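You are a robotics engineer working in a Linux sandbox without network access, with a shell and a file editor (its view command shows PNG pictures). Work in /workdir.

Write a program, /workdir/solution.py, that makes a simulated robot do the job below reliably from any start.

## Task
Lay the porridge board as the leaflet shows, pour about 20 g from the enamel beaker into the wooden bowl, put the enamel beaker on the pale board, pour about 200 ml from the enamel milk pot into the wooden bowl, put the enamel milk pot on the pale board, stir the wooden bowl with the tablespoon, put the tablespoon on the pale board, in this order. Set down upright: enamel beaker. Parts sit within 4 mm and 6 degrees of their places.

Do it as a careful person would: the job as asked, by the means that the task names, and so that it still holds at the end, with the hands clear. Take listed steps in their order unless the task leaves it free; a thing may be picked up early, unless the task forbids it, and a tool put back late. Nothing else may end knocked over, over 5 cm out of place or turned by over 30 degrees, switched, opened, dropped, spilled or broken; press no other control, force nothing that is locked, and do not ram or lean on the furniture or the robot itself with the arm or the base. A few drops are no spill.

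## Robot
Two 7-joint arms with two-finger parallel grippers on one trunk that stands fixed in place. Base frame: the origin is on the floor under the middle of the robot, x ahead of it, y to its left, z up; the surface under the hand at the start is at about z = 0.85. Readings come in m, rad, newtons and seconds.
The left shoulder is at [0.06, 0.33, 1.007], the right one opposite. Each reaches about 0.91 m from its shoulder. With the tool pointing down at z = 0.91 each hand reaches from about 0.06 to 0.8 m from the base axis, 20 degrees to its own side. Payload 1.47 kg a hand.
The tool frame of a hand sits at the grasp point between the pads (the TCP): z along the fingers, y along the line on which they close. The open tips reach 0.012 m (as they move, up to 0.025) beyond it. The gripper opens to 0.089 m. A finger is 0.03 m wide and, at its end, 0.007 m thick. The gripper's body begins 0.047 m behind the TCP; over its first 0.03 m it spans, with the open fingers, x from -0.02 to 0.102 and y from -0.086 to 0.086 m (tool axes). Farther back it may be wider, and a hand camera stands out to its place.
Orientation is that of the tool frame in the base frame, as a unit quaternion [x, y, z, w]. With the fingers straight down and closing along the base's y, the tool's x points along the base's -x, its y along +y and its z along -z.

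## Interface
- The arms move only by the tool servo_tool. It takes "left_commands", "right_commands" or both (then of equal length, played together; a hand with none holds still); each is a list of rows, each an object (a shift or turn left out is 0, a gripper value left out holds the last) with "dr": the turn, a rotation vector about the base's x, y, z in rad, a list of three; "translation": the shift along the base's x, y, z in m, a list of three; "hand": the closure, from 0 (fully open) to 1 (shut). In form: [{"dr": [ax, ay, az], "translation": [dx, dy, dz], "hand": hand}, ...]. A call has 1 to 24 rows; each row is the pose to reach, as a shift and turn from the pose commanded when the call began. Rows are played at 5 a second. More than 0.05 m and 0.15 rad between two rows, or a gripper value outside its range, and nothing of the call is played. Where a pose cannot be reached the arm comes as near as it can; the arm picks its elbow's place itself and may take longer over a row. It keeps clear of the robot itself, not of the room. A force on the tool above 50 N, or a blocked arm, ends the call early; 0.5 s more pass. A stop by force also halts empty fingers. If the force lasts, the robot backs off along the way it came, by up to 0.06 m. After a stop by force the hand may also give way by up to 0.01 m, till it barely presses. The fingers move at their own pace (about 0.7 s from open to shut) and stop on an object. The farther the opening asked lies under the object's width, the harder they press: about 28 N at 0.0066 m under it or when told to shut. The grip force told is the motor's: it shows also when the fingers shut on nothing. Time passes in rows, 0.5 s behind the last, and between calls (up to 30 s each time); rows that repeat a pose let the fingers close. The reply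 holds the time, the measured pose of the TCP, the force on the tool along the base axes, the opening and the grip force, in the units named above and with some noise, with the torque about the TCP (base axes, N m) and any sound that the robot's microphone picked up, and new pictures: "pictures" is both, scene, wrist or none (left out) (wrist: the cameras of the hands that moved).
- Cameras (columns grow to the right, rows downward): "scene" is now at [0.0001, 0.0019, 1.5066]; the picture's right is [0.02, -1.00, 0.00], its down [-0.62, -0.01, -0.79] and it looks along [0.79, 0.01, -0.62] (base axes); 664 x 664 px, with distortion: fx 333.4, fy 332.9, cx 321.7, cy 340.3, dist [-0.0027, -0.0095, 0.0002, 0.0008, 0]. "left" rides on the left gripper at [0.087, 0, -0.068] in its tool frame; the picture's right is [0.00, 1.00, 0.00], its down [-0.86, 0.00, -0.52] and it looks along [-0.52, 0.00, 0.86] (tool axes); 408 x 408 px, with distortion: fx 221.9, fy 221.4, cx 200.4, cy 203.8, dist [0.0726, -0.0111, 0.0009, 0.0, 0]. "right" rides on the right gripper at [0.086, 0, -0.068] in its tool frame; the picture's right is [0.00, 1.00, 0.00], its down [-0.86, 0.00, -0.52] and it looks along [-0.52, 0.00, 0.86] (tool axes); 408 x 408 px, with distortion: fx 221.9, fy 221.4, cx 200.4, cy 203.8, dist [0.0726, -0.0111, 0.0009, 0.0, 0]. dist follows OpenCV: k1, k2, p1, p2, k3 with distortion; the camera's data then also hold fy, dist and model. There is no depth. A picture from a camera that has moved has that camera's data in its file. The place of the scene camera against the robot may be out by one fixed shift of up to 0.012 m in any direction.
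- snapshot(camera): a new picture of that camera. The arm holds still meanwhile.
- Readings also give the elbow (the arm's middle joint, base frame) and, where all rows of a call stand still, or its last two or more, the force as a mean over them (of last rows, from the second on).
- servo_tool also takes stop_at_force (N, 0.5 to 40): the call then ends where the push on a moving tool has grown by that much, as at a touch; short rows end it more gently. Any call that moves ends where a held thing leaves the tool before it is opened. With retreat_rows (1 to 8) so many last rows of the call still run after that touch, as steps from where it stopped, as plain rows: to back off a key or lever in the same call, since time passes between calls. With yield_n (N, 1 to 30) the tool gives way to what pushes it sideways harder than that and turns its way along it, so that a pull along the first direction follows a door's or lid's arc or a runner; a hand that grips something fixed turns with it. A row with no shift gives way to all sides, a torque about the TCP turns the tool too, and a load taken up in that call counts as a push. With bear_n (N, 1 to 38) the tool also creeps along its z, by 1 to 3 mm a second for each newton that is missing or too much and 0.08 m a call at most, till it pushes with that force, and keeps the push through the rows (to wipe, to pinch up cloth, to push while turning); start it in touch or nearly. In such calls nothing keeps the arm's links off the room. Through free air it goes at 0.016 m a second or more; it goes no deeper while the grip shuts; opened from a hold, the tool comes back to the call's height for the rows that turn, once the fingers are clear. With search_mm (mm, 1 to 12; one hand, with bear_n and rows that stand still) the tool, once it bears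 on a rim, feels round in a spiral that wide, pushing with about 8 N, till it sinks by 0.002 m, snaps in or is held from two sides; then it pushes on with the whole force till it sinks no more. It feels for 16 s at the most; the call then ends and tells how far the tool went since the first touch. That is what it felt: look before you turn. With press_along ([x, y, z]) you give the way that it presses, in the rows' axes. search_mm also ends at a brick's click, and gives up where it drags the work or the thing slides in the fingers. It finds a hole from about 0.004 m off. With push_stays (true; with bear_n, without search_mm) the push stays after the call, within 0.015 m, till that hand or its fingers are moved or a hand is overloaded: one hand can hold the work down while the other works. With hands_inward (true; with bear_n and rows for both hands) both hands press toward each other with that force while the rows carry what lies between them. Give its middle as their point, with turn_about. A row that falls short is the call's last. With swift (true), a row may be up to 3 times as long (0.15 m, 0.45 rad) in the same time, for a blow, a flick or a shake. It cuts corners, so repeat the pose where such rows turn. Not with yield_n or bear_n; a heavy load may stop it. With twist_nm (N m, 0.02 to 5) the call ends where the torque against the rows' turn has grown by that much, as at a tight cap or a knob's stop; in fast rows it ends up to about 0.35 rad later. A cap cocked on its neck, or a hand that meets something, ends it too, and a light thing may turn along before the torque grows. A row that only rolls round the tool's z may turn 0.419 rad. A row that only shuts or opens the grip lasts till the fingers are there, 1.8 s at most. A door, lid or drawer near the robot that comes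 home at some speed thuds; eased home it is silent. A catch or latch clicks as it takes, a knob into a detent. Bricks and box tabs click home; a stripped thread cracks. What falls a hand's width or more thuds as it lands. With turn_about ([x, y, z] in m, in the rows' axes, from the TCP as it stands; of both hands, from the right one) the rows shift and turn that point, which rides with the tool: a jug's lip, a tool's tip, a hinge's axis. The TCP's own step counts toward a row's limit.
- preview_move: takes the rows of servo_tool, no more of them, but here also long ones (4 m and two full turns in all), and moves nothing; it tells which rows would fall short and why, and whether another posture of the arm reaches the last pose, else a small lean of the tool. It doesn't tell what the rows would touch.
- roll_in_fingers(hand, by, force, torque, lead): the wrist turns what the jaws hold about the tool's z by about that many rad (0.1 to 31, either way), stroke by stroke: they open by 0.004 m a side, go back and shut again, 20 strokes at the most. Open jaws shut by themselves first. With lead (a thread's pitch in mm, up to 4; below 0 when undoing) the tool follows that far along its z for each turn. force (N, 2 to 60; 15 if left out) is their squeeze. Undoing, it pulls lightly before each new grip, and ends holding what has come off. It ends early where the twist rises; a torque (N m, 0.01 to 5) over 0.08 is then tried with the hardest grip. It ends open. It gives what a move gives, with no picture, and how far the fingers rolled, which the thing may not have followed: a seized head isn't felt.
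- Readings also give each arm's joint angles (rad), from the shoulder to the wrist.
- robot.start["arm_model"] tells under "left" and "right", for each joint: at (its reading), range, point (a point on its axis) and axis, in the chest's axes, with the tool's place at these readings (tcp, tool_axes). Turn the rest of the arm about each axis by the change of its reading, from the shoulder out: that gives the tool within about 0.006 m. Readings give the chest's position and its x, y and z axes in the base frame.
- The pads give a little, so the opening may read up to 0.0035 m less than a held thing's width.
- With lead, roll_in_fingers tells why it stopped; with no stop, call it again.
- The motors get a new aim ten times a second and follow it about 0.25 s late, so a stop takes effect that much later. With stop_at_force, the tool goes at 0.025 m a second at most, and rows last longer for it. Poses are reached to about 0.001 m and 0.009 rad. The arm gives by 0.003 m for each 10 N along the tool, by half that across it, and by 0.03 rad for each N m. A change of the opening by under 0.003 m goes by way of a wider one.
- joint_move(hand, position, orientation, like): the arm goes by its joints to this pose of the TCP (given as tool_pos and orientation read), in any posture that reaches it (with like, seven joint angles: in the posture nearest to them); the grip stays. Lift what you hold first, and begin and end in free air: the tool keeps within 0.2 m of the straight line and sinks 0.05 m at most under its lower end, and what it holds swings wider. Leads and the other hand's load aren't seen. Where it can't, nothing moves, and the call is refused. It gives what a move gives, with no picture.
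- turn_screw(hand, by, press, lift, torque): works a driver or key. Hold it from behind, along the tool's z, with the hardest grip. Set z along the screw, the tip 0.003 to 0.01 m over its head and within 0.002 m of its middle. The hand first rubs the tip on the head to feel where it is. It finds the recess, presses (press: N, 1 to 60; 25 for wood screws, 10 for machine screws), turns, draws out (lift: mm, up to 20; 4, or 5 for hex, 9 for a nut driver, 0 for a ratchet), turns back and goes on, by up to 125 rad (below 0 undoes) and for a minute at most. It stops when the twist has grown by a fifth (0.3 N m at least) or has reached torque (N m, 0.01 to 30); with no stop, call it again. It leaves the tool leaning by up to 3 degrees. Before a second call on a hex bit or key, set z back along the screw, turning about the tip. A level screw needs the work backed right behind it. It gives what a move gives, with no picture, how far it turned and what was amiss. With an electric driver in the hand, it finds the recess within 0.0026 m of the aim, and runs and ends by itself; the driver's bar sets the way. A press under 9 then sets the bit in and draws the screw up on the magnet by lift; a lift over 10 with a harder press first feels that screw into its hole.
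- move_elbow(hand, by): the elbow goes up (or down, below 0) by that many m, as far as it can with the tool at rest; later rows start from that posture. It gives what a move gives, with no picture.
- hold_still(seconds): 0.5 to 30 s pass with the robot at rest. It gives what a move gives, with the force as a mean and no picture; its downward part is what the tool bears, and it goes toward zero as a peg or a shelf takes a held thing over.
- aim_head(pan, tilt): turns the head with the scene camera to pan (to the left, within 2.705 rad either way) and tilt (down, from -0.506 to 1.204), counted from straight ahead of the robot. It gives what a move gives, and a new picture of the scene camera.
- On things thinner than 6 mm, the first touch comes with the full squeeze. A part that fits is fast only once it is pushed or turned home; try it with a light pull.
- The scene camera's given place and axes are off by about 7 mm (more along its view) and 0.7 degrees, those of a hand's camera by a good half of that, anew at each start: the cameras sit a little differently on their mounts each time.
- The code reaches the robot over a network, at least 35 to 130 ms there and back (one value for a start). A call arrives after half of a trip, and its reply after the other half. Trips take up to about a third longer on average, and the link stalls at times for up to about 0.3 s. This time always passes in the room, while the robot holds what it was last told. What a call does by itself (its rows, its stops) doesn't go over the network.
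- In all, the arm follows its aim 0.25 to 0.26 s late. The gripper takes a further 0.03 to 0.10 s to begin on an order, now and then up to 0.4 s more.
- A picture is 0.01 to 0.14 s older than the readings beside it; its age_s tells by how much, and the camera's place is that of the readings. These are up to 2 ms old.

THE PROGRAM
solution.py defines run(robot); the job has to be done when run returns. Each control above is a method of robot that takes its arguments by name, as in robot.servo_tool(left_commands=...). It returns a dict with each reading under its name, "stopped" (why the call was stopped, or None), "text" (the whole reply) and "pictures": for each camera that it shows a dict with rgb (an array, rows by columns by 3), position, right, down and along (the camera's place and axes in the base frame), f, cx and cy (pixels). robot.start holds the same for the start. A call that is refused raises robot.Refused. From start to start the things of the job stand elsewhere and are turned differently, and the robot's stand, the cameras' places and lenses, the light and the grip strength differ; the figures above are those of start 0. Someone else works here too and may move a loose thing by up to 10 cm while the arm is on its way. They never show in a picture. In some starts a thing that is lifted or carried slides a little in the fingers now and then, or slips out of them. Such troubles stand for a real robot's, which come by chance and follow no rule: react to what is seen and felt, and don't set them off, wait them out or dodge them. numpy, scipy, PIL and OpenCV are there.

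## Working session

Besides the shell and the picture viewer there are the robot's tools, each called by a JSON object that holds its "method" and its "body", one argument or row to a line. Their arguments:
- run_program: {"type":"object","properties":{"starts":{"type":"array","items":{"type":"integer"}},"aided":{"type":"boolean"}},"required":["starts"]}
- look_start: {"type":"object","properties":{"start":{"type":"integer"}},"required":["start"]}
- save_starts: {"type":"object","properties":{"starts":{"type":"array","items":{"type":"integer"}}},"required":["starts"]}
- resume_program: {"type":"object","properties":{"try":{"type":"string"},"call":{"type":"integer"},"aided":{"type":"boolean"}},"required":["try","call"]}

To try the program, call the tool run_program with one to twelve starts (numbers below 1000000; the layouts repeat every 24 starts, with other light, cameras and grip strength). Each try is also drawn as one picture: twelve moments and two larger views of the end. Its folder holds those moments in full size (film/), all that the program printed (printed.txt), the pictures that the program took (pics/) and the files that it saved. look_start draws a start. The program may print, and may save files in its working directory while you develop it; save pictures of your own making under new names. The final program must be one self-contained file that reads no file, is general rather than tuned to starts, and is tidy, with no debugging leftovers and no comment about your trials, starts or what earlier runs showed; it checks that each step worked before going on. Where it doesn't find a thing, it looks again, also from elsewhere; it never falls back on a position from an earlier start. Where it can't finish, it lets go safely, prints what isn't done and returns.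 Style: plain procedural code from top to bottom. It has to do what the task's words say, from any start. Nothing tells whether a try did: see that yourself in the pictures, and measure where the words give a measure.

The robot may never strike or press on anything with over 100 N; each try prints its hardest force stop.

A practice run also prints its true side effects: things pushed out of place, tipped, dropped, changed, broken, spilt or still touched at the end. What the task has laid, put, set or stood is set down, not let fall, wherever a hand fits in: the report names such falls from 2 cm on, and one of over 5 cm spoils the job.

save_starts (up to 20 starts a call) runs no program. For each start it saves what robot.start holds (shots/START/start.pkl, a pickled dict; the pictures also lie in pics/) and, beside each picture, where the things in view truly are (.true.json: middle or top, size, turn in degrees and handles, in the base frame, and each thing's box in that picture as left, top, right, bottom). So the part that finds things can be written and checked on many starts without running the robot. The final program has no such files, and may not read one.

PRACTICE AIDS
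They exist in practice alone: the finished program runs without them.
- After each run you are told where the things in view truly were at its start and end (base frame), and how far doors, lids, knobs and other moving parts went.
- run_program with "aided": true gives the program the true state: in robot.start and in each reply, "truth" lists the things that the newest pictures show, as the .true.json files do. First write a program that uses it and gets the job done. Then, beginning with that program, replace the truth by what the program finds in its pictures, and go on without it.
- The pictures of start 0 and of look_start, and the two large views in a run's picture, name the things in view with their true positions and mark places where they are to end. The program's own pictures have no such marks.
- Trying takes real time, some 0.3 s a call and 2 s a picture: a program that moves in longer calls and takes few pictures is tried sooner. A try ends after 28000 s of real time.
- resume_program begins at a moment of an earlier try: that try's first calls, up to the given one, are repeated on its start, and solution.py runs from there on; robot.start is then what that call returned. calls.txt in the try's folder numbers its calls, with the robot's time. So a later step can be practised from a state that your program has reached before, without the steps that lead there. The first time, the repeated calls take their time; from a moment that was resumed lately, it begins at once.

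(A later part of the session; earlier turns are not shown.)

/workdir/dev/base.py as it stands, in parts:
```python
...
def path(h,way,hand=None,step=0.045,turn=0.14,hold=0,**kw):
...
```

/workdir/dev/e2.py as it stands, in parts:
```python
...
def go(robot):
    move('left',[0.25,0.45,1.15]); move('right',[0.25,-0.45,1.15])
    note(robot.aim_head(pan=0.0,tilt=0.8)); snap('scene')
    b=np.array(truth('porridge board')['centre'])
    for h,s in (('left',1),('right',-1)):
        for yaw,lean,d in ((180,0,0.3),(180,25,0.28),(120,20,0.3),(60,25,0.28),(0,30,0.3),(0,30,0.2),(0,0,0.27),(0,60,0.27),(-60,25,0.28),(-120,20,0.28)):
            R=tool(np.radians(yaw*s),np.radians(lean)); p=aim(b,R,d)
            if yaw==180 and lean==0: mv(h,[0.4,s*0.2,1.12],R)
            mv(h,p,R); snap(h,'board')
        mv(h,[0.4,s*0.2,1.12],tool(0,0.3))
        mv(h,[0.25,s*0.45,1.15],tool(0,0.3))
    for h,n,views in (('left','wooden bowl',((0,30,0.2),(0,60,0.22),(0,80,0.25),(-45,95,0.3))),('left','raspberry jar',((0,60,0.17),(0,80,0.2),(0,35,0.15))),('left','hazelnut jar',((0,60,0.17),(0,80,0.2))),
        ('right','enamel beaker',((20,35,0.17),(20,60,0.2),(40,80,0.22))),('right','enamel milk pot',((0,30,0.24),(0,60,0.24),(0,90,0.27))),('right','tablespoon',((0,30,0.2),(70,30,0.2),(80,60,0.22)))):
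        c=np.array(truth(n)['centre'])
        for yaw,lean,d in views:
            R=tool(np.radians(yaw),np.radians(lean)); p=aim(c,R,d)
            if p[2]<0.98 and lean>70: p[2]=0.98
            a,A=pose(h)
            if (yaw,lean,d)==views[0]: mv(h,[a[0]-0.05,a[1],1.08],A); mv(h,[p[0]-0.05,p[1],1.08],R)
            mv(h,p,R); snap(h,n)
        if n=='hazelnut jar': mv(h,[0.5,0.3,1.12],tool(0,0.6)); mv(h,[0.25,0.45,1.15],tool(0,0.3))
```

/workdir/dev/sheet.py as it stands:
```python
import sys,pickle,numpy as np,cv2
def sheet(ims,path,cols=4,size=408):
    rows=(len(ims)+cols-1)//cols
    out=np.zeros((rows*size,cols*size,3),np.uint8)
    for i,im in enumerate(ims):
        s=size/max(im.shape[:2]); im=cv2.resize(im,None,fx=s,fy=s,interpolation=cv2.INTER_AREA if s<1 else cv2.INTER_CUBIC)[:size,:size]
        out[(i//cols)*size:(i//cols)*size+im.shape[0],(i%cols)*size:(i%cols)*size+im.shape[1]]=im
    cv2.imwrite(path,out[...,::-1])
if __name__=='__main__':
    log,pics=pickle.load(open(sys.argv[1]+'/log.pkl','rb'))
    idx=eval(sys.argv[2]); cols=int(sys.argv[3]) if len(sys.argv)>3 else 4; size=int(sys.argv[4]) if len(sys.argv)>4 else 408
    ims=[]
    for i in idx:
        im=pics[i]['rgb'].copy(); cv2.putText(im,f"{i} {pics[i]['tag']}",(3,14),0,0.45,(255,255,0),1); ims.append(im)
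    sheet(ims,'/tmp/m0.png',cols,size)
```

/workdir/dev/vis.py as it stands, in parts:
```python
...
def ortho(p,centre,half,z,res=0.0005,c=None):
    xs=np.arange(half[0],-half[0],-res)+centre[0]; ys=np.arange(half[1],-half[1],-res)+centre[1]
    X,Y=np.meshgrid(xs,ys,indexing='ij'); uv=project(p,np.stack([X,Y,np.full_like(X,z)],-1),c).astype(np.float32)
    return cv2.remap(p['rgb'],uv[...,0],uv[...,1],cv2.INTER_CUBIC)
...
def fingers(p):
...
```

View /tmp/m0.png

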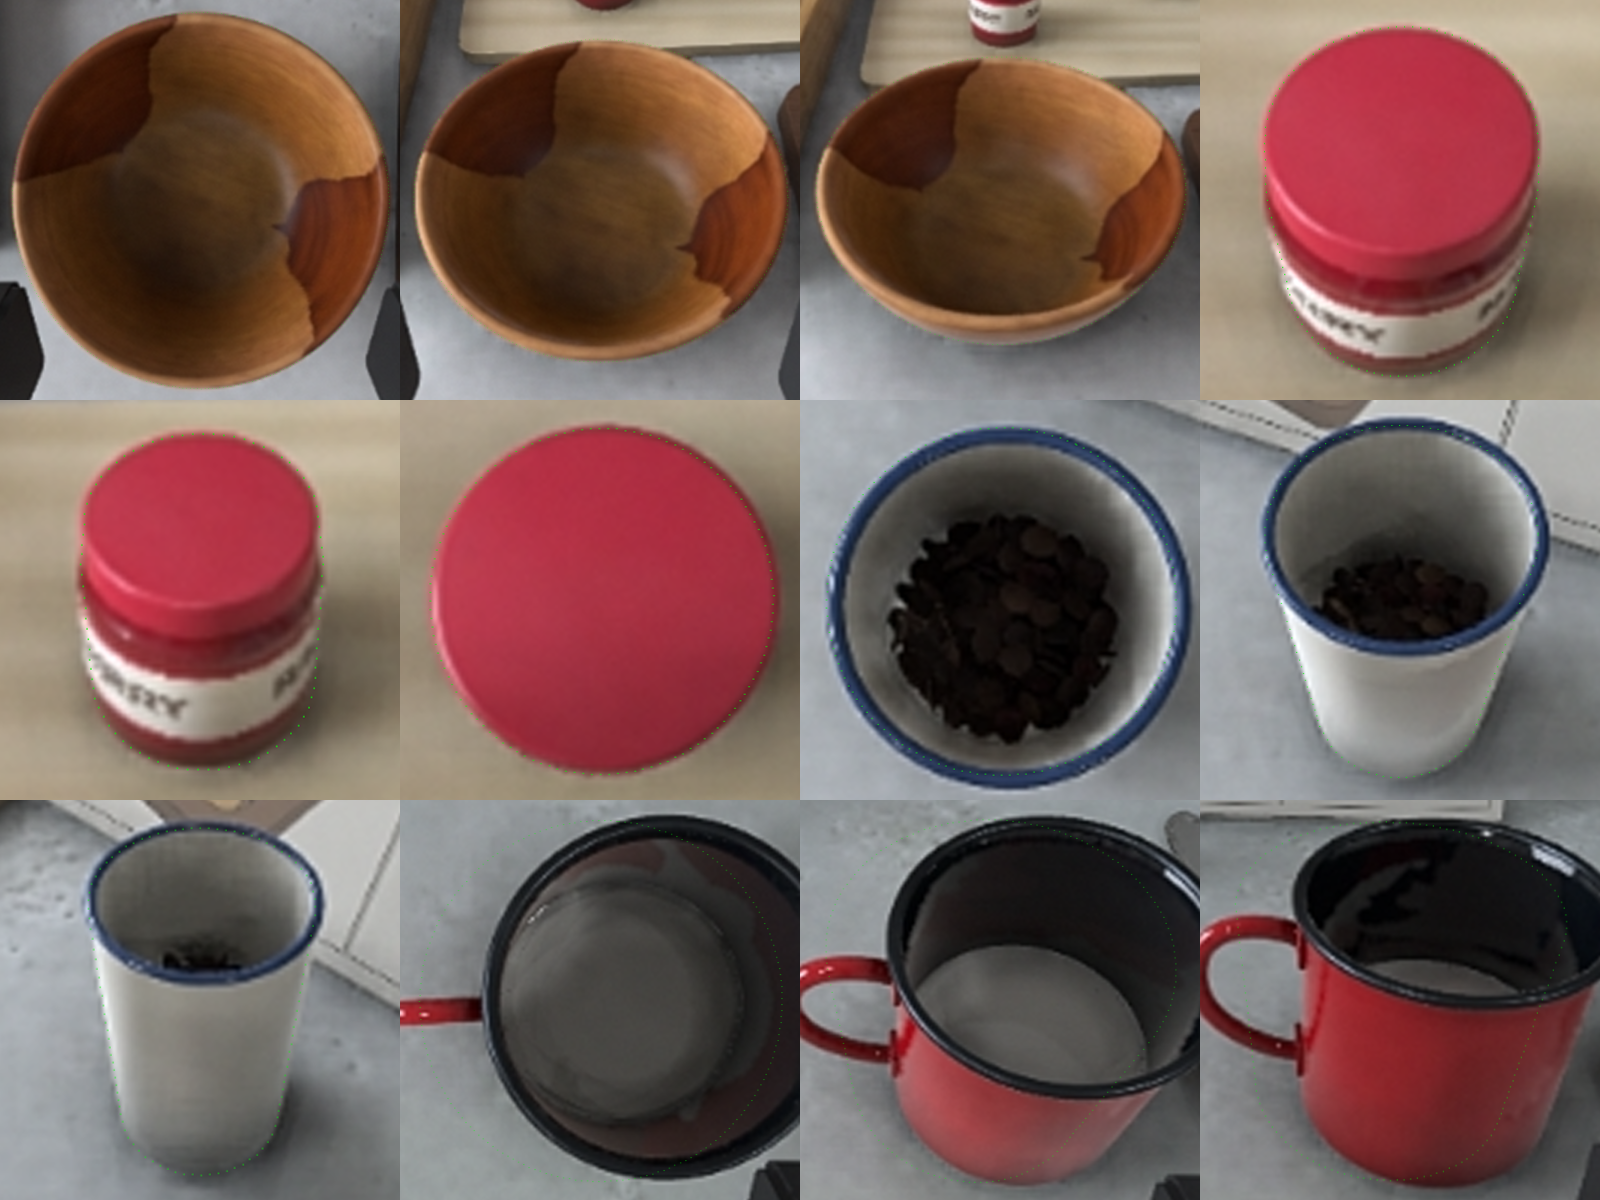

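```bash
cd /workdir; cat > dev/p1_head.py <<'EOF'
"""Lay the porridge board, pour from the beaker and the milk pot, stir, and clear the tools away."""
import cv2
import numpy as np
from scipy.spatial.transform import Rotation

TABLE = 0.85
UP = np.array([0.0, 0.0, 1.0])
HANDS = ("left", "right")
SIDE = {"left": 1.0, "right": -1.0}
OPEN = 0.089
GRAM = 0.00981

BOARD, PALE = "porridge board", "pale board"
BOWL, BEAKER, POT, SPOON = "wooden bowl", "enamel beaker", "enamel milk pot", "tablespoon"
RASPBERRY, HAZELNUT = "raspberry jar", "hazelnut jar"
JARS = (RASPBERRY, HAZELNUT)

# Length, width, thickness and corner radius of the two boards.
SLAB = {BOARD: (0.28, 0.19, 0.016, 0.019), PALE: (0.32, 0.15, 0.011, 0.01)}
# The leaflet's parts in their order, each with the middle of its recess in the board's frame.
RECESS = {BOWL: (-0.04, 0.0, 0.007), RASPBERRY: (0.092, 0.042, 0.007), HAZELNUT: (0.092, -0.042, 0.007)}
# Outer wall of each round thing as (radius, height), from the foot to the top.
JAR_WALL = ((0.022, 0.0), (0.024, 0.003), (0.024, 0.03), (0.0236, 0.042), (0.0225, 0.052))
WALL = {
    BOWL: ((0.038, 0.0), (0.051, 0.01), (0.063, 0.025), (0.0717, 0.04), (0.076, 0.055), (0.0757, 0.063)),
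    BEAKER: ((0.0225, 0.0), (0.0275, 0.085)),
    POT: ((0.046, 0.0), (0.051, 0.006), (0.052, 0.094), (0.055, 0.098)),
    RASPBERRY: JAR_WALL,
    HAZELNUT: JAR_WALL,
}

state = {}
things = {}


class Trouble(Exception):
    """A step cannot be finished."""


# ---------------------------------------------------------------- geometry


def shift(x, y=None, z=None):
    """Pose of a pure shift, from a vector or from three numbers."""
    pose = np.eye(4)
    pose[:3, 3] = x if y is None else (x, y, z)
    return pose


def turn(x, y=None, z=None):
    """Pose of a pure turn, from a rotation vector or from its three parts."""
    pose = np.eye(4)
    pose[:3, :3] = cv2.Rodrigues(np.array(x if y is None else (x, y, z), float))[0]
    return pose


def turn_between(a, b):
    """Rotation vectors, in the base frame, that take poses a to poses b."""
    matrix = b[..., :3, :3] @ np.swapaxes(a[..., :3, :3], -1, -2)
    return Rotation.from_matrix(matrix.reshape(-1, 3, 3)).as_rotvec().reshape(matrix.shape[:-1])


def moved(pose, points):
    return np.asarray(points) @ np.swapaxes(pose[..., :3, :3], -1, -2) + pose[..., None, :3, 3]


def standing(x, y, z, yaw=0.0):
    return shift(x, y, z) @ turn(0, 0, yaw)


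def yaw_of(pose):
    return np.arctan2(pose[1, 0], pose[0, 0])


def tilt_of(pose):
    return np.arccos(np.clip(pose[2, 2], -1, 1))


def apart(a, b):
    return np.linalg.norm(a[:2, 3] - b[:2, 3])


def pointing(yaw, lean=0.0):
    """Tool turned down, its camera toward yaw and its fingers leaning that way."""
    return turn(0, 0, yaw) @ turn(0, -lean, 0) @ turn(np.pi, 0, 0)


def degrees(*values):
    return np.radians(np.hstack(values))


def ring(radius, z, count=48):
    angle = np.arange(count) * 2 * np.pi / count
    return np.c_[radius * np.cos(angle), radius * np.sin(angle), np.full(count, z)]


def between(ways, step, swing):
    """Poses along each way (ways: n x waypoints x 4 x 4), without its first, and the leg of each."""
    poses, legs = [], []
    for leg in range(ways.shape[1] - 1):
        a, b = ways[:, leg], ways[:, leg + 1]
        line, twist = b[:, :3, 3] - a[:, :3, 3], turn_between(a, b)
        length = max(np.linalg.norm(line, axis=1).max() / step, np.linalg.norm(twist, axis=1).max() / swing)
        count = max(1, int(np.ceil(length)))
        for part in np.arange(1, count + 1) / count:
            pose = a.copy()
            pose[:, :3, :3] = Rotation.from_rotvec(twist * part).as_matrix() @ a[:, :3, :3]
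            pose[:, :3, 3] += line * part
            poses.append(pose)
            legs.append(leg)
    return np.stack(poses, 1), np.array(legs)


EOF
cat > dev/p2_motion.py <<'EOF'
# ---------------------------------------------------------------- readings and moves


def call(control, **arguments):
    state["reading"] = getattr(state["robot"], control)(**arguments)
    return state["reading"]


def read(hand, what):
    return np.array(state["reading"][f"{hand}_{what}"])


def tool(hand):
    pose = shift(read(hand, "tool_pos"))
    pose[:3, :3] = Rotation.from_quat(read(hand, "orientation")).as_matrix()
    return pose


def closure(width):
    return float(np.clip(1 - width / OPEN, 0, 1))


def move(hand, way, step=0.04, swing=0.13, width=None, **options):
    """Lead the tool through the poses of way; tell whether it came to the last one."""
    poses = between(np.array([[tool(hand), *way]]), step, swing)[0][0]
    for first in range(0, len(poses), 24):
        begin = tool(hand)
        part = poses[first:first + 24]
        rows = [{"translation": (p[:3, 3] - begin[:3, 3]).tolist(), "dr": turn_between(begin, p).tolist()} for p in part]
        if width is not None:
            rows[0]["hand"] = closure(width)
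        reply = call("servo_tool", **{f"{hand}_commands": rows}, **options)
        end = tool(hand)
        off = np.linalg.norm(end[:3, 3] - part[-1, :3, 3]) + 0.1 * np.linalg.norm(turn_between(end, part[-1]))
        if reply["stopped"] or off > 0.009:
            debug("move ended", hand, reply["stopped"], off, read(hand, "joint angles"))
            return False
    return True


def set_fingers(hand, width):
    call("servo_tool", **{f"{hand}_commands": [{"hand": closure(width)}] * 2})
    return float(read(hand, "width"))


def weigh(hand, seconds):
    """Grams that hang on the tool, as a mean over so many seconds."""
    count = int(np.ceil(seconds / 30))
    forces = [call("hold_still", seconds=seconds / count)[f"{hand}_mean force"][2] for _ in range(count)]
    return -float(np.mean(forces)) / GRAM


# ---------------------------------------------------------------- arm model


def chain(hand, joints):
    """Tool poses, and a point on and the direction of each joint's axis, for n x 7 joint angles."""
    model = state["arms"][hand]
    link = np.tile(state["chest"], (len(joints), 1, 1))
    points, axes = [], []
    for index in range(7):
        point, axis = np.array(model["point"][index]), np.array(model["axis"][index])
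        axis /= np.linalg.norm(axis)
        points.append(link[:, :3, :3] @ point + link[:, :3, 3])
        axes.append(link[:, :3, :3] @ axis)
        cross = np.cross(np.eye(3), axis)
        angle = (joints[:, index] - model["at"][index])[:, None, None]
        joint = np.tile(np.eye(4), (len(joints), 1, 1))
        joint[:, :3, :3] += np.sin(angle) * cross + (1 - np.cos(angle)) * (cross @ cross)
        joint[:, :3, 3] = point - joint[:, :3, :3] @ point
        link = link @ joint
    end = shift(model["tcp"])
    end[:3, :3] = np.transpose(model["tool_axes"])
    return link @ end, np.stack(points, 1), np.stack(axes, 1)


def follow(hand, joints, poses):
    """Joint angles, misses and joint places as the arm follows n x k poses with the least joint motion."""
    low, high = np.transpose(state["arms"][hand]["range"])
    joints = np.tile(joints, (len(poses), 1))
    trail, misses, places = [], [], []
    for goal in np.swapaxes(poses, 0, 1):
        for attempt in range(4):
            pose, points, axes = chain(hand, joints)
            twist = 0.5 * np.cross(pose[:, :3, :3], goal[:, :3, :3], axis=1).sum(2)
            error = np.c_[goal[:, :3, 3] - pose[:, :3, 3], 0.3 * twist]
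            if attempt < 3:
                lever = np.concatenate([np.cross(axes, pose[:, None, :3, 3] - points), 0.3 * axes], 2)
                normal = np.swapaxes(lever, 1, 2) @ lever + 1e-4 * np.eye(6)
                change = (lever @ np.linalg.solve(normal, error[..., None]))[..., 0]
                joints = np.clip(joints + np.clip(change, -0.3, 0.3), low, high)
        trail.append(joints)
        misses.append(np.linalg.norm(error, axis=1))
        places.append(points)
    return np.stack(trail, 1), np.stack(misses, 1), np.stack(places, 1)


def rest_posture(hand):
    """Joint angles with the elbow up and the hand high beside the work, out of the head camera's view."""
    return np.array([-0.3, -0.95, 0.0, 2.3, 0.0, 1.25, -0.3])


def rest(hand):
    """Raise the hand, draw it back, and put the arm into its resting posture."""
    posture = rest_posture(hand)
    if np.abs(read(hand, "joint angles") - posture).max() < 0.15:
        return
    goal = chain(hand, posture[None])[0][0]
    pose = tool(hand)
    if pose[0, 3] > 0.42 or pose[2, 3] < 1.1:
        clear = pose.copy()
        clear[2, 3] = max(pose[2, 3], 1.04)
        back = pose.copy()
        back[:3, 3] = (min(pose[0, 3], 0.4), 0.7 * pose[1, 3] + 0.3 * goal[1, 3], 1.14)
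        move(hand, [clear, back])
    call("joint_move", hand=hand, position=goal[:3, 3].tolist(),
         orientation=Rotation.from_matrix(goal[:3, :3]).as_quat().tolist(), like=posture.tolist())


EOF
cat > /tmp/a.py <<'EOF'
import pickle,time
exec(open('dev/p1_head.py').read()+open('dev/p2_motion.py').read())
np.set_printoptions(precision=3,suppress=True,linewidth=160)
st=pickle.load(open('shots/0/start.pkl','rb'))
state.update(arms=st['arm_model'],chest=shift(st['chest position']),reading=st)
for q in ([-0.3,-0.95,0,2.3,0,1.25,-0.3],[0,-0.8,0,2.3,0,1.2,0],[-0.3,-0.9,0,2.2,0,1.5,-0.3],[-0.4,-0.9,0,2.2,0,1.5,-0.6]):
  for h in HANDS:
    T,P,A=chain(h,np.array([q])); print(h,T[0,:3,3],'z',T[0,:3,2],'x',T[0,:3,0],'elbow',P[0,3],'wrist',P[0,5])
EOF
python3 /tmp/a.py
```

```text
left [0.348 0.419 1.198] z [ 0.492  0.152 -0.857] x [ 0.869 -0.04   0.492] elbow [-0.139  0.269  1.22 ] wrist [0.164 0.362 1.371]
right [ 0.348 -0.419  1.198] z [ 0.492 -0.152 -0.857] x [0.869 0.041 0.492] elbow [-0.139 -0.269  1.22 ] wrist [ 0.164 -0.362  1.371]
left [0.397 0.33  1.16 ] z [ 0.427  0.    -0.904] x [0.904 0.    0.427] elbow [-0.114  0.33   1.249] wrist [0.222 0.33  1.35 ]
right [ 0.396 -0.33   1.16 ] z [ 0.427  0.    -0.904] x [0.904 0.    0.427] elbow [-0.114 -0.33   1.249] wrist [ 0.222 -0.33   1.35 ]
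left [0.315 0.409 1.189] z [ 0.32   0.099 -0.942] x [ 0.947 -0.016  0.32 ] elbow [-0.128  0.272  1.23 ] wrist [0.167 0.363 1.396]
right [ 0.315 -0.409  1.189] z [ 0.32  -0.099 -0.942] x [0.947 0.016 0.32 ] elbow [-0.128 -0.272  1.23 ] wrist [ 0.167 -0.363  1.396]
left [0.305 0.434 1.189] z [ 0.308  0.131 -0.942] x [ 0.936 -0.217  0.276] elbow [-0.121  0.253  1.23 ] wrist [0.163 0.374 1.396]
right [ 0.305 -0.434  1.189] z [ 0.308 -0.13  -0.942] x [0.936 0.217 0.276] elbow [-0.122 -0.253  1.23 ] wrist [ 0.163 -0.374  1.396]
```

```bash
cd /workdir; cat > /tmp/a.py <<'EOF'
import sys,json; sys.path.insert(0,'dev')
from vis import *; from sheet import sheet
log,pics=pickle.load(open('runs/004_start0/log.pkl','rb')); cal=pickle.load(open('/tmp/cal4.pkl','rb'))
im=ortho(pics[0],(0.65,0.0),(0.5,0.8),0.85,0.001,cal['scene']).copy()
for x in np.arange(0.2,1.15,0.1):
    v=int((1.15-x)*1000); cv2.line(im,(0,v),(1600,v),(0,255,255),1); cv2.putText(im,f'{x:.1f}',(2,v-2),0,0.5,(255,255,0),1)
for y in np.arange(-0.7,0.8,0.1):
    u=int((0.8-y)*1000); cv2.line(im,(u,0),(u,1000),(0,255,255),1); cv2.putText(im,f'{y:.1f}',(u+2,990),0,0.5,(255,255,0),1)
cv2.imwrite('/tmp/m0.png',im[...,::-1])
EOF
python3 /tmp/a.py
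```

```text
(no output)
```

View /tmp/m0.png

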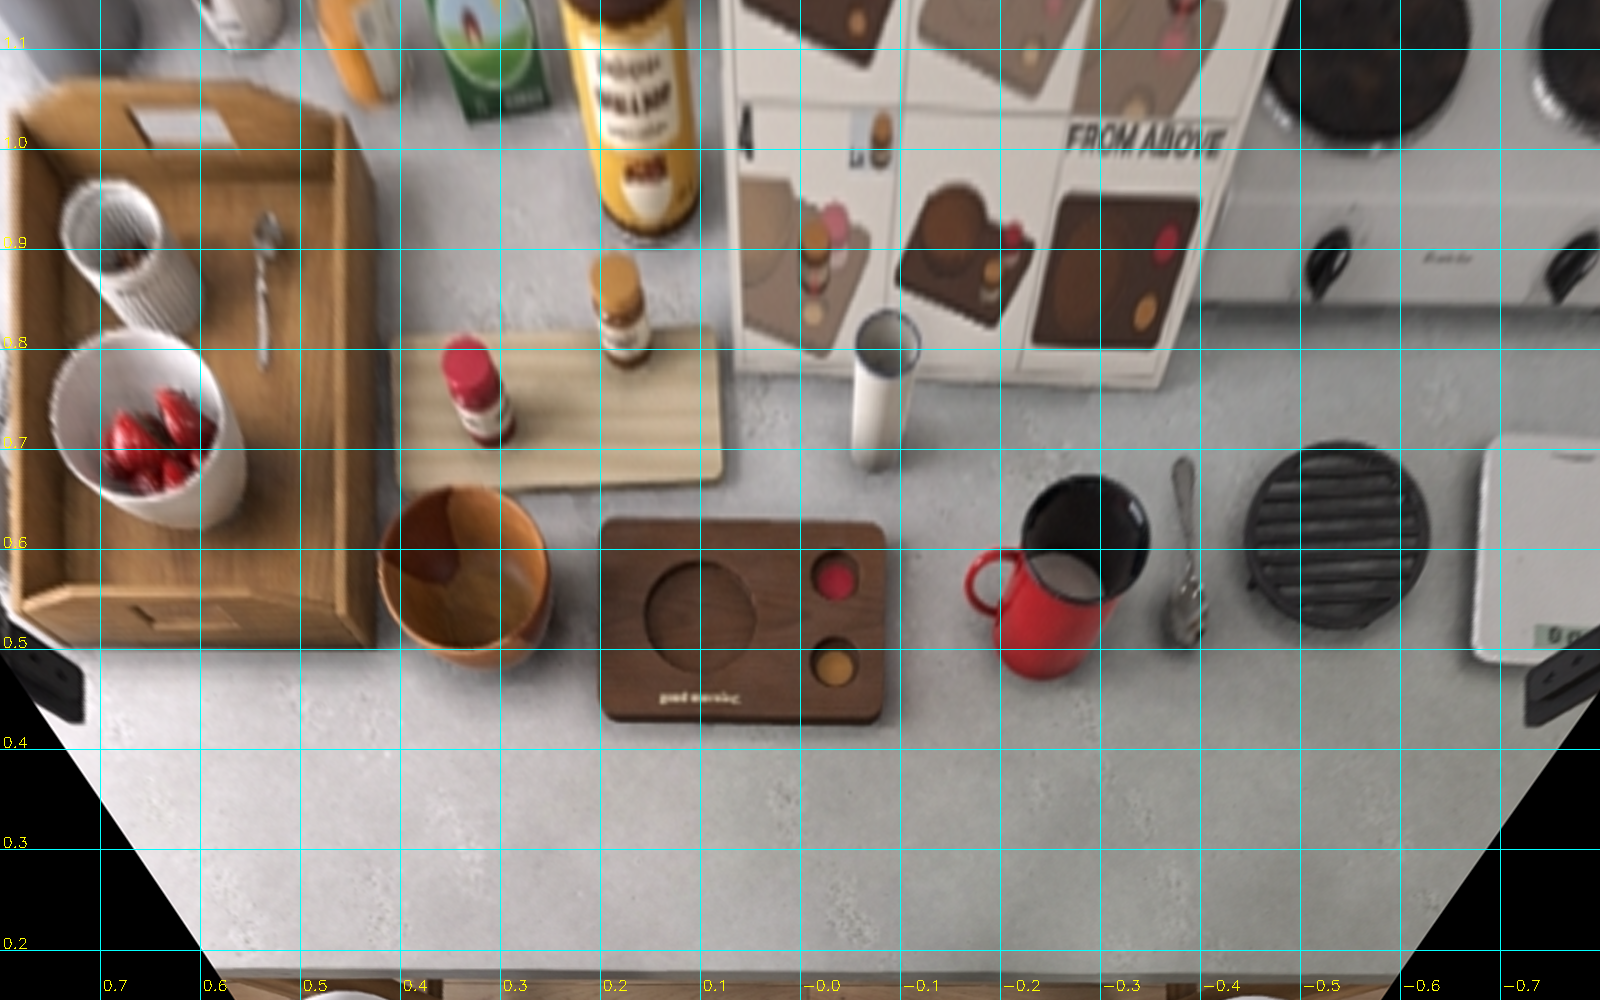

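```bash
cd /workdir; sed -i 's/return np.array(\[-0.3, -0.95, 0.0, 2.3, 0.0, 1.25, -0.3\])/return np.array([-0.45, -0.9, 0.0, 2.2, 0.0, 1.5, -0.45])/' dev/p2_motion.py
cat > dev/p3_plan.py <<'EOF'
# ---------------------------------------------------------------- room to move


def block(pose, low, high):
    """A box between two corners in the frame of pose, as its inverse middle pose and half sizes."""
    low, high = np.array(low), np.array(high)
    return np.linalg.inv(pose @ shift((low + high) / 2)), (high - low) / 2


def note_surroundings():
    """Keep clear of the tray, the stores, the leaflet, the hot plate and the trivet round the pale board."""
    origin = shift(*things[PALE][:2, 3], TABLE)
    state["surroundings"] = [
        block(origin, (-0.24, 0.18, 0), (0.3, 0.6, 0.065)),
        block(origin, (0.17, -0.2, 0), (0.6, 0.8, 0.6)),
        block(origin @ shift(0.03, 0, 0) @ turn(0, 0.25, 0), (0, -0.61, 0), (0.3, -0.17, 0.3)),
        block(origin, (0.09, -1.1, 0), (0.5, -0.6, 0.1)),
        block(origin, (-0.23, -1.1, 0), (-0.01, -0.67, 0.022)),
    ]


def beyond(excess):
    """Distance from a box, given by how much each coordinate exceeds its half size."""
    return np.linalg.norm(np.maximum(excess, 0), axis=-1) + np.minimum(excess.max(-1), 0)


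def gap_to_block(points, inverse, half):
    return beyond(np.abs(points @ inverse[:3, :3].T + inverse[:3, 3]) - half)


def gap_to_thing(points, name):
    pose = things[name]
    if name in SLAB:
        length, width, height, _ = SLAB[name]
        return gap_to_block(points, *block(pose, (-length / 2, -width / 2, 0), (length / 2, width / 2, height)))
    if name == SPOON:
        return gap_to_block(points, *block(pose, (-0.1, -0.018, 0), (0.1, 0.018, 0.018)))
    local = (points - pose[:3, 3]) @ pose[:3, :3]
    section = np.stack([np.hypot(local[..., 0], local[..., 1]), local[..., 2]], -1)
    wall = np.array(WALL[name])
    if name == BOWL:
        gaps = []
        for a, b in zip(np.r_[[[0, 0]], wall[:-1]], wall):
            along = np.clip((section - a) @ (b - a) / ((b - a) @ (b - a)), 0, 1)
            gaps.append(np.linalg.norm(section - a - along[..., None] * (b - a), axis=-1))
        return np.min(gaps, 0) - 0.002
    radius, height = wall.max(0)
    gap = beyond(np.abs(section - (0, height / 2)) - (radius, height / 2))
    if name == POT:
        gap = np.minimum(gap, gap_to_block(points, *block(pose, (0.05, -0.005, 0.035), (0.095, 0.005, 0.095))))
    return gap


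def gap_to_tall(points, without):
    gaps = [gap_to_block(points, *box) for box in state["surroundings"]]
    gaps += [gap_to_thing(points, name) for name in things if name != without and name not in SLAB]
    return np.min(gaps, 0)


def gap_to_flat(points):
    return np.min([points[..., 2] - TABLE] + [gap_to_thing(points, name) for name in SLAB if name in things], 0)


def tip_reach(width):
    """How far the finger tips stand beyond the TCP at this opening."""
    return np.sqrt(0.055 ** 2 - (width / 2 - 0.009) ** 2) - 0.03


def gripper_balls(width):
    """Balls (x, y, z, radius) in the tool frame that cover the fingers, the body and the camera."""
    finger = [(0.0115, 0.0035, 0.0035, 0.0035), (0.01, 0.005, 0.018, 0.005), (0.008, 0.008, 0.034, 0.008),
              (0.003, 0.016, 0.048, 0.014), (0.003, 0.026, 0.061, 0.017)]
    balls = [(front * x, side * (width / 2 + y), tip_reach(width) - back, radius)
             for x, y, back, radius in finger for side in (-1, 1) for front in (-1, 1)]
    for side in (-1, 1):
        balls += [(0, side * 0.045, -0.08, 0.024), (0, side * 0.018, -0.068, 0.022), (0, side * 0.02, -0.115, 0.044)]
    balls += [(0, 0, -0.16, 0.048), (0, 0, -0.21, 0.05), (0, 0, -0.26, 0.055)]
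    return np.array(balls + [(0.085, 0, -0.066, 0.026), (0.066, 0, -0.105, 0.018)])


def skin(name):
    """Points on a thing's surface, in its own frame."""
    if name == SPOON:
        return np.array([(x, y, 0.008) for x, y in ((-0.1, 0), (-0.05, 0), (0, 0), (0.065, 0.02), (0.065, -0.02), (0.1, 0))])
    radii, heights = np.transpose(WALL[name])
    levels = np.linspace(0, heights[-1], 3)
    points = [ring(np.interp(z, heights, radii), z, 8 if name in JARS else 14) for z in levels]
    if name == POT:
        points.append([(0.075, 0, 0.04), (0.095, 0, 0.065), (0.075, 0, 0.092)])
    return np.concatenate(points)


def clearance(poses, width, name, grips, held):
    """Least room round the gripper and its load (grips: its pose in the tool, at the poses marked held)."""
    balls = gripper_balls(width)
    points = moved(poses, balls[:, :3])
    room = (gap_to_tall(points, name) - balls[:, 3]).min((1, 2))
    floor = (gap_to_flat(points) - balls[:, 3] * np.where(balls[:, 3] > 0.02, 1.15, 1)).min((1, 2))
    if held.any():
        load = moved(poses[:, held] @ grips[:, None], skin(name))
        room = np.minimum(room, gap_to_tall(load, name).min((1, 2)) + 0.004)
    return np.where(floor < -0.0005, -1.0, room)


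def stretch(hand, poses):
    """Least distance from the shoulder to the wrist that each pose calls for."""
    model = state["arms"][hand]
    shoulder = moved(state["chest"], [model["point"][0]])[0]
    local = ((shoulder - poses[..., :3, 3])[..., None, :] @ poses[..., :3, :3])[..., 0, :]
    return np.hypot(np.hypot(local[..., 0], local[..., 1]) - 0.076, local[..., 2] + 0.247)


def choose(hand, ways, costs, width, name=None, grips=None, held=(), joints=None, least=0.004):
    """Index and cost of the best of the ways that the arm can follow with room to spare, or None.

    held lists the waypoints that are approached with the thing in the fingers.
    """
    joints = read(hand, "joint angles") if joints is None else joints
    ways, costs = np.asarray(ways), np.array(costs, float)
    grips = np.broadcast_to(np.eye(4) if grips is None else grips, (len(ways), 4, 4))
    reach = stretch(hand, ways).max(1)
    costs += 30 * np.maximum(reach - 0.6, 0)
    order = np.argsort(costs)
    order = order[reach[order] < 0.641]
    low, high = np.transpose(state["arms"][hand]["range"])
    begin = chain(hand, joints[None])[0]
    for first in range(0, min(len(order), 4000), 800):
        group = order[first:first + 800]
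        room = clearance(ways[group], width, name, grips[group], np.isin(np.arange(ways.shape[1]), held))
        ranked = np.argsort(costs[group] + 120 * np.maximum(0.025 - room, 0))
        group = group[ranked[room[ranked] > least]]
        for batch in np.array_split(group, 1 + len(group) // 100)[:3]:
            if not len(batch):
                continue
            poses, legs = between(np.concatenate([np.tile(begin, (len(batch), 1, 1, 1)), ways[batch]], 1), 0.03, 0.15)
            trail, misses, places = follow(hand, joints, poses)
            room = clearance(poses, width, name, grips[batch], np.isin(legs, held))
            forearm = np.stack([places[:, :, 3] * part + places[:, :, 5] * (1 - part) for part in (0, 0.33, 0.67, 1)], 2)
            arm_room = np.minimum(gap_to_tall(forearm, None), forearm[..., 2] - TABLE).min((1, 2)) - 0.065
            margin = np.minimum(trail - low, high - trail).min((1, 2))
            travel = np.linalg.norm(np.diff(trail, axis=1), axis=2)
            total = (costs[batch] + 120 * np.maximum(0.025 - room, 0) + 3 * np.maximum(0.4 - margin, 0)
                     + 0.1 * travel.sum(1) + 3 * np.maximum(travel.max(1, initial=0) - 0.3, 0)
                     + 8 * np.maximum(0.12 - arm_room, 0))
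            good = (misses.max(1) < 0.0015) & (room > least) & (arm_room > 0.02) & (margin > 0.07)
            if good.any():
                best = np.argmin(np.where(good, total, np.inf))
                debug("chose", hand, name, "cost %.2f room %.3f arm %.3f margin %.2f jerk %.2f reach %.3f of %d" % (
                    total[best], room[best], arm_room[best], margin[best], travel[best].max(initial=0), reach[batch[best]], good.sum()))
                return batch[best], total[best]
    debug("no way", hand, name, len(ways), len(order))
    return None


EOF
cat > dev/dbg.py <<'EOF'
import pickle, time, sys
np.set_printoptions(precision=4, suppress=True, linewidth=170)
PICS = []
def debug(*a):
    print("[%.0f]" % state["reading"].get("time", 0), *a)
def keep(camera, tag=""):
    r = state["robot"].snapshot(camera=camera)
    p = dict(r["pictures"][camera]); p.update(cam=camera, tag=tag, truth=r.get("truth"), tool={h: tool(h) for h in HANDS},
        width={h: float(read(h, "width")) for h in HANDS}, time=state["reading"]["time"])
    PICS.append(p)
    return p
def true_pose(t):
    n = t["name"]; yaw = np.radians(t["yaw"])
    if n == PALE: return standing(*t["top"][:2], TABLE, yaw)
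    c = np.array(t["centre"]); T = standing(c[0], c[1], c[2] - t["size"][2] / 2, yaw)
    return T @ shift(-0.02, 0, 0) if n == POT else T
def see_truth(camera="scene", tag=""):
    p = keep(camera, tag)
    for t in p["truth"]:
        if t["name"] in (BOARD, PALE, BOWL, BEAKER, POT, SPOON, *JARS): things[t["name"]] = true_pose(t)
    return {t["name"]: (t.get("centre"), t["yaw"], t.get("tilt")) for t in p["truth"]}
def setup(robot):
    arms = robot.start.get("arm_model") or pickle.load(open("/workdir/shots/0/start.pkl", "rb"))["arm_model"]
    state.update(robot=robot, reading=robot.start, arms=arms, chest=shift(robot.start["chest position"]))
def dump():
    pickle.dump(([], [{k: v for k, v in p.items() if k not in ("smooth", "hidden", "lab")} for p in PICS]), open("log.pkl", "wb"))
EOF
cat > dev/e3.py <<'EOF'
def run(robot):
    setup(robot)
    try: go()
    finally: dump()
def raised(T,z):
    T=T.copy(); T[2,3]=z; return T
def fetch(hand,name,grasps,gcost,goal,width):
    ways=[];costs=[];grips=[]
    for g,c in zip(grasps,gcost):
        grip=np.linalg.inv(g)@things[name]; back=np.linalg.inv(grip)
        for dy in degrees(np.arange(-120,121,30)):
            end=standing(*goal,yaw_of(things[name])+dy)
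            for z in (0.9,0.945):
                ways.append([g@shift(0,0,-0.07),g,raised(things[name],z)@back,raised(end,z)@back,end@back]); costs.append(c+0.2*abs(dy)+5*(z-0.9)); grips.append(grip)
    t=time.time(); k,c=choose(hand,ways,costs,width,name,np.array(grips),(2,3,4)); print('plan time',time.time()-t)
    w=ways[k]; print('grasp',w[1])
    move(hand,w[:1],width=width); keep(hand,name+' pre'); debug(read(hand,'width'),width)
    move(hand,w[1:2],step=0.02,stop_at_force=6); keep(hand,name+' open')
    debug('closed',set_fingers(hand,0),read(hand,'grip_force'),read(hand,'wrist_force'),read(hand,'ft_torque')); print(see_truth(hand,name+' closed').get(name))
    move(hand,w[2:3],step=0.02); debug('weight',weigh(hand,10),read(hand,'ft_torque'),read(hand,'width')); print(see_truth(hand,name+' lifted').get(name))
    move(hand,w[3:4],step=0.03); print(see_truth(hand,name+' over').get(name),goal); keep('scene',name+' over')
    if name==BOWL:
        R=pointing(0.9,1.3); T=shift(np.array([goal[0],goal[1],0.93])+[0,0,0.0])@R@shift(-0.03,0,-0.17); T[2,3]=0.93
        r=choose('right',[[raised(T,1.1),T]],[0],OPEN)
        if r: move('right',[raised(T,1.1),T]); keep('right','bowl side'); rest('right')
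    move(hand,[shift(0,0,0.02)@w[4]],step=0.02)
    move(hand,[shift(0,0,-0.006)@w[4]],step=0.003,stop_at_force=4); debug('down',tool(hand)[:3,3]-w[4][:3,3],read(hand,'wrist_force'),read(hand,'ft_torque')); print(see_truth(hand,name+' down').get(name))
    set_fingers(hand,width); move(hand,[tool(hand)@shift(0,0,-0.07)]); print(see_truth(hand,name+' left').get(name),goal)
    rest(hand); see_truth()
def go():
    for h in HANDS: rest(h); debug(read(h,'joint angles'))
    call('aim_head',pan=0.0,tilt=0.8); see_truth(); note_surroundings()
    for w in (0.07,0.05,0.03,0.01,OPEN): print(w,set_fingers('left',w))
    for i in range(3): print('empty',weigh('left',10))
    gs=[];cs=[]
    for a in degrees(np.arange(0,360,15)):
        for s in (1,-1):
            gs.append(things[BOWL]@turn(0,0,a)@shift(0.0715,0,0.049)@turn(0,np.radians(20),0)@pointing(s*np.pi/2)@shift(0,0,-0.01)); cs.append(0)
    fetch('left',BOWL,gs,cs,moved(things[BOARD],[RECESS[BOWL]])[0],0.035)
    for j in JARS:
        gs=[];cs=[]
        for a in degrees(np.arange(0,360,15)):
            for l in (0,15,30,45):
                gs.append(things[j]@shift(0,0,0.036)@pointing(a,np.radians(l))@shift(0,0,-0.008)); cs.append(l/60)
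        fetch('left',j,gs,cs,moved(things[BOARD],[RECESS[j]])[0],0.066)
EOF
cat dev/p1_head.py dev/p2_motion.py dev/p3_plan.py dev/dbg.py dev/e3.py > solution.py
```

```text
(no output)
```

{"method": "run_program", "body": {
  "starts": [0],
  "aided": true
}}

```text
start 0: the program crashed; ended at 56 s after 18 calls; force stops 0; side effects: none; picture: runs/005_start0/film.png
truly, at the start (base frame, m): porridge board middle [0.52, 0.058, 0.858], turned -90.0 degrees; wooden bowl middle [0.523, 0.304, 0.882], turned -88.0 degrees; raspberry jar middle [0.706, 0.301, 0.887], turned 106.0 degrees; hazelnut jar middle [0.784, 0.169, 0.887], turned 147.0 degrees; enamel beaker middle [0.698, -0.073, 0.893], turned -10.0 degrees; pale board top [0.727, 0.239, 0.861], turned -87.0 degrees; enamel milk pot middle [0.518, -0.221, 0.9], turned 93.0 degrees; tablespoon middle [0.594, -0.38, 0.859], turned 179.0 degrees
truly, at the end (base frame, m): porridge board middle [0.52, 0.058, 0.858], turned -90.0 degrees; wooden bowl middle [0.438, 0.327, 0.882], turned -89.0 degrees; raspberry jar middle [0.706, 0.301, 0.887], turned 106.0 degrees; hazelnut jar middle [0.784, 0.169, 0.887], turned 147.0 degrees; enamel beaker middle [0.698, -0.073, 0.893], turned -10.0 degrees; pale board top [0.727, 0.239, 0.861], turned -87.0 degrees; enamel milk pot middle [0.518, -0.221, 0.9], turned 93.0 degrees; tablespoon middle [0.594, -0.38, 0.859], turned 179.0 degrees; cereal bowl middle [0.64, 0.58, 0.893], turned -90.0 degrees; pale board middle [0.727, 0.239, 0.855], turned -87.0 degrees; wooden tray middle [0.725, 0.576, 0.881], turned 0.0 degrees; teaspoon middle [0.83, 0.52, 0.866], turned -6.0 degrees
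[4] [-0.466 -0.897  0.007  2.199  0.007  1.501 -0.456]
[7] [-0.454 -0.902  0.002  2.201  0.003  1.499 -0.449]
0.07 0.0701
0.05 0.0499
0.03 0.0301
0.01 0.0098
0.089 0.0885
empty -3.058103975535168
empty -3.058103975535168
empty 1.0193679918450562
[46] chose left wooden bowl cost 0.26 room 0.030 arm 0.182 margin 0.62 jerk 0.11 reach 0.334 of 89
plan time 2.416457414627075
grasp [[ 0.682   0.6872  0.2501  0.4682]
 [ 0.7314 -0.6409 -0.2333  0.3551]
 [-0.      0.342  -0.9397  0.9089]
 [ 0.      0.      0.      1.    ]]
[51] 0.0343 0.035
[56] closed 0.0 22.3 [0.  0.8 0.8] [ 0.02 -0.01  0.  ]
Traceback (most recent call last):
  File "solution.py", line 415, in run
    try: go()
         ~~^^
  File "solution.py", line 451, in go
    fetch('left',BOWL,gs,cs,moved(things[BOARD],[RECESS[BOWL]])[0],0.035)
    ~~~~~^^^^^^^^^^^^^^^^^^^^^^^^^^^^^^^^^^^^^^^^^^^^^^^^^^^^^^^^^^^^^^^^
  File "solution.py", line 431, in fetch
    debug('closed',set_fingers(hand,0),read(hand,'grip_force'),read(hand,'wrist_force'),read(hand,'ft_torque')); print(see_truth(hand,name+' closed').get(name))
                                                                                                                       ~~~~~~~~~^^^^^^^^^^^^^^^^^^^^^
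  File "solution.py", line 406, in see_truth
    if t["name"] in (BOARD, PALE, BOWL, BEAKER, POT, SPOON, *JARS): things[t["name"]] = true_pose(t)
                                                                                        ~~~~~~~~~^^^
  File "solution.py", line 400, in true_pose
    if n == PALE: return standing(*t["top"][:2], TABLE, yaw)
                                   ~^^^^^^^
KeyError: 'top'
```

```bash
cd /workdir; d=$(ls -d runs/* | tail -1); cut -c1-200 $d/printed.txt; python3 dev/sheet.py $d "range(1,21)" 5 320
```

```text
[4] [-0.466 -0.897  0.007  2.199  0.007  1.501 -0.456]
[7] [-0.454 -0.902  0.002  2.201  0.003  1.499 -0.449]
0.07 0.0701
0.05 0.0499
0.03 0.0301
0.01 0.0098
0.089 0.0885
empty -3.058103975535168
empty -3.058103975535168
empty 1.0193679918450562
[46] chose left wooden bowl cost 0.26 room 0.030 arm 0.182 margin 0.62 jerk 0.11 reach 0.334 of 89
plan time 2.416457414627075
grasp [[ 0.682   0.6872  0.2501  0.4682]
 [ 0.7314 -0.6409 -0.2333  0.3551]
 [-0.      0.342  -0.9397  0.9089]
 [ 0.      0.      0.      1.    ]]
[51] 0.0343 0.035
[56] closed 0.0 22.3 [0.  0.8 0.8] [ 0.02 -0.01  0.  ]
Traceback (most recent call last):
  File "solution.py", line 415, in run
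    try: go()
         ~~^^
  File "solution.py", line 451, in go
    fetch('left',BOWL,gs,cs,moved(things[BOARD],[RECESS[BOWL]])[0],0.035)
    ~~~~~^^^^^^^^^^^^^^^^^^^^^^^^^^^^^^^^^^^^^^^^^^^^^^^^^^^^^^^^^^^^^^^^
  File "solution.py", line 431, in fetch
    debug('closed',set_fingers(hand,0),read(hand,'grip_force'),read(hand,'wrist_force'),read(hand,'ft_torque')); print(see_truth(hand,name+' closed').get(name))
                                                                                                                       ~~~~~~~~~^^^^^^^^^^^^^^^^^^^^^
  File "solution.py", line 406, in see_truth
    if t["name"] in (BOARD, PALE, BOWL, BEAKER, POT, SPOON, *JARS): things[t["name"]] = true_pose(t)
                                                                                        ~~~~~~~~~^^^
  File "solution.py", line 400, in true_pose
    if n == PALE: return standing(*t["top"][:2], TABLE, yaw)
                                   ~^^^^^^^
KeyError: 'top'Traceback (most recent call last):
  File "/workdir/dev/sheet.py", line 14, in <module>
    im=pics[i]['rgb'].copy(); cv2.putText(im,f"{i} {pics[i]['tag']}",(3,14),0,0.45,(255,255,0),1); ims.append(im)
       ~~~~^^^
IndexError: list index out of range
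```

```bash
cd /workdir; python3 - <<'EOF'
s=open('dev/dbg.py').read()
s=s.replace('standing(*t["top"][:2], TABLE, yaw)','standing(*t.get("top", t.get("centre"))[:2], TABLE, yaw)')
s=s.replace('print("[%.0f]" % state["reading"].get("time", 0), *a)','print("[%.0f|%.0f]" % (state["reading"].get("time", 0), time.time() - T0), *a)').replace('PICS = []','PICS = []; T0 = time.time()')
open('dev/dbg.py','w').write(s)
s=open('dev/e3.py').read()
s=s.replace("move(hand,w[:1],width=width); keep(hand,name+' pre'); debug(read(hand,'width'),width)","""was=things[name]; move(hand,w[:1],width=width); see_truth(hand,name+' pre'); see_truth()
    if apart(was,things[name])>0.003:
        debug('moved',name,things[name][:3,3]); D=things[name]@np.linalg.inv(was); return fetch(hand,name,[D@g for g in grasps],gcost,goal,width)""")
s=s.replace("    for w in (0.07,0.05,0.03,0.01,OPEN): print(w,set_fingers('left',w))\n    for i in range(3): print('empty',weigh('left',10))","    debug('a'); weigh('left',30); debug('b')")
s=s.replace("print('grasp',w[1])","print('grasp',w[1][:3,3],w[1][:3,2],w[1][:3,0])")
open('dev/e3.py','w').write(s)
EOF
cat dev/p1_head.py dev/p2_motion.py dev/p3_plan.py dev/dbg.py dev/e3.py > solution.py
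```

```text
(no output)
```

{"method": "run_program", "body": {
  "starts": [0],
  "aided": true
}}

```text
start 0: the program ran to its end; ended at 153 s after 71 calls; force stops 0; side effects: none; picture: runs/006_start0/film.png
truly, at the start (base frame, m): porridge board middle [0.52, 0.058, 0.858], turned -90.0 degrees; wooden bowl middle [0.523, 0.304, 0.882], turned -88.0 degrees; raspberry jar middle [0.706, 0.301, 0.887], turned 106.0 degrees; hazelnut jar middle [0.784, 0.169, 0.887], turned 147.0 degrees; enamel beaker middle [0.698, -0.073, 0.893], turned -10.0 degrees; pale board top [0.727, 0.239, 0.861], turned -87.0 degrees; enamel milk pot middle [0.518, -0.221, 0.9], turned 93.0 degrees; tablespoon middle [0.594, -0.38, 0.859], turned 179.0 degrees
truly, at the end (base frame, m): porridge board middle [0.52, 0.059, 0.858], turned -90.0 degrees; wooden bowl middle [0.521, 0.1, 0.889], turned -89.0 degrees; raspberry jar middle [0.561, -0.033, 0.883], turned 106.0 degrees; hazelnut jar middle [0.476, -0.032, 0.883], turned 176.0 degrees; enamel beaker middle [0.698, -0.073, 0.893], turned -10.0 degrees; pale board top [0.727, 0.239, 0.861], turned -87.0 degrees; enamel milk pot middle [0.518, -0.221, 0.9], turned 93.0 degrees; tablespoon middle [0.594, -0.38, 0.859], turned 179.0 degrees; strawberry middle [0.613, 0.572, 0.889], turned -154.0 degrees
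97] [ 0.682   0.7314 -0.    ]
[48|59] closed 0.0068 27.5 [-0.4 -0.3  1. ] [0.04 0.04 0.  ]
([0.523, 0.305, 0.883], -88.0, 2)
[60|73] weight 146.78899082568807 [0.1  0.08 0.01] 0.0068
([0.522, 0.306, 0.932], -89.0, 2)
([0.518, 0.095, 0.927], -89.0, 2) [0.52  0.098 0.857]
[62|84] no way right None 1 1
[66|90] move ended left stopped in row 10 (left hand): the force on the tool changed by as much as was asked; the commanded pose now lies on the row's line, as far along as the tool got 0.0088756977514699 [-0.354 -0.274  0.737  2.51   0.585  0.574  0.757]
[66|90] down [0.001  0.002  0.0019] [-0.3 -0.6  1.4] [0.02 0.02 0.02]
([0.52, 0.1, 0.89], -89.0, 2)
([0.521, 0.099, 0.889], -89.0, 0) [0.52  0.098 0.857]
[73|105] chose left raspberry jar cost 0.85 room 0.027 arm 0.134 margin 0.92 jerk 0.15 reach 0.577 of 16
plan time 2.5676231384277344
grasp [0.7049 0.3028 0.9047] [ 0.1333 -0.2219 -0.9659] [ 0.4975 -0.828   0.2588]
[86|122] closed 0.0481 27.8 [0.5 0.4 0.1] [ 0.01 -0.03  0.  ]
([0.705, 0.301, 0.887], 106.0, 0)
[98|140] weight 131.49847094801225 [-0.01 -0.02  0.05] 0.0481
([0.703, 0.302, 0.972], 106.0, 0)
([0.561, -0.03, 0.972], 106.0, 0) [ 0.562 -0.034  0.857]
[105|156] move ended left stopped in row 8 (left hand): the force on the tool changed by as much as was asked; the commanded pose now lies on the row's line, as far along as the tool got 0.007324506812937321 [ 0.353  0.407  0.278  1.794  0.003  0.714 -0.438]
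[105|156] down [-0.0008 -0.0007  0.0011] [ 0.3 -1.9 -1.9] [-0.16 -0.05  0.03]
([0.56, -0.033, 0.884], 106.0, 0)
([0.561, -0.033, 0.883], 106.0, 0) [ 0.562 -0.034  0.857]
[112|171] chose left hazelnut jar cost 1.50 room 0.024 arm 0.115 margin 0.86 jerk 0.20 reach 0.572 of 35
plan time 2.2628591060638428
grasp [0.78   0.1692 0.9039] [ 0.4993 -0.0262 -0.866 ] [ 0.8648 -0.0453  0.5   ]
[125|189] closed 0.0476 27.7 [-0.1 -0.2  0.4] [-0.05 -0.04 -0.03]
([0.784, 0.168, 0.887], 147.0, 0)
[138|209] weight 128.44036697247708 [0.03 0.02 0.03] 0.0476
([0.786, 0.169, 0.972], 147.0, 1)
([0.479, -0.033, 0.971], 177.0, 0) [ 0.478 -0.033  0.857]
[145|228] move ended left stopped in row 5 (left hand): the force on the tool changed by as much as was asked; the commanded pose now lies on the row's line, as far along as the tool got 0.018199042720924704 [ 0.363  0.314  0.586  1.932 -0.834  1.019  1.873]
[145|228] down [-0.0007 -0.0004  0.0117] [-0.5 -0.6 -0.2] [-0.04 -0.01 -0.01]
([0.478, -0.033, 0.89], 179.0, 0)
([0.476, -0.032, 0.883], 176.0, 0) [ 0.478 -0.033  0.857]
```

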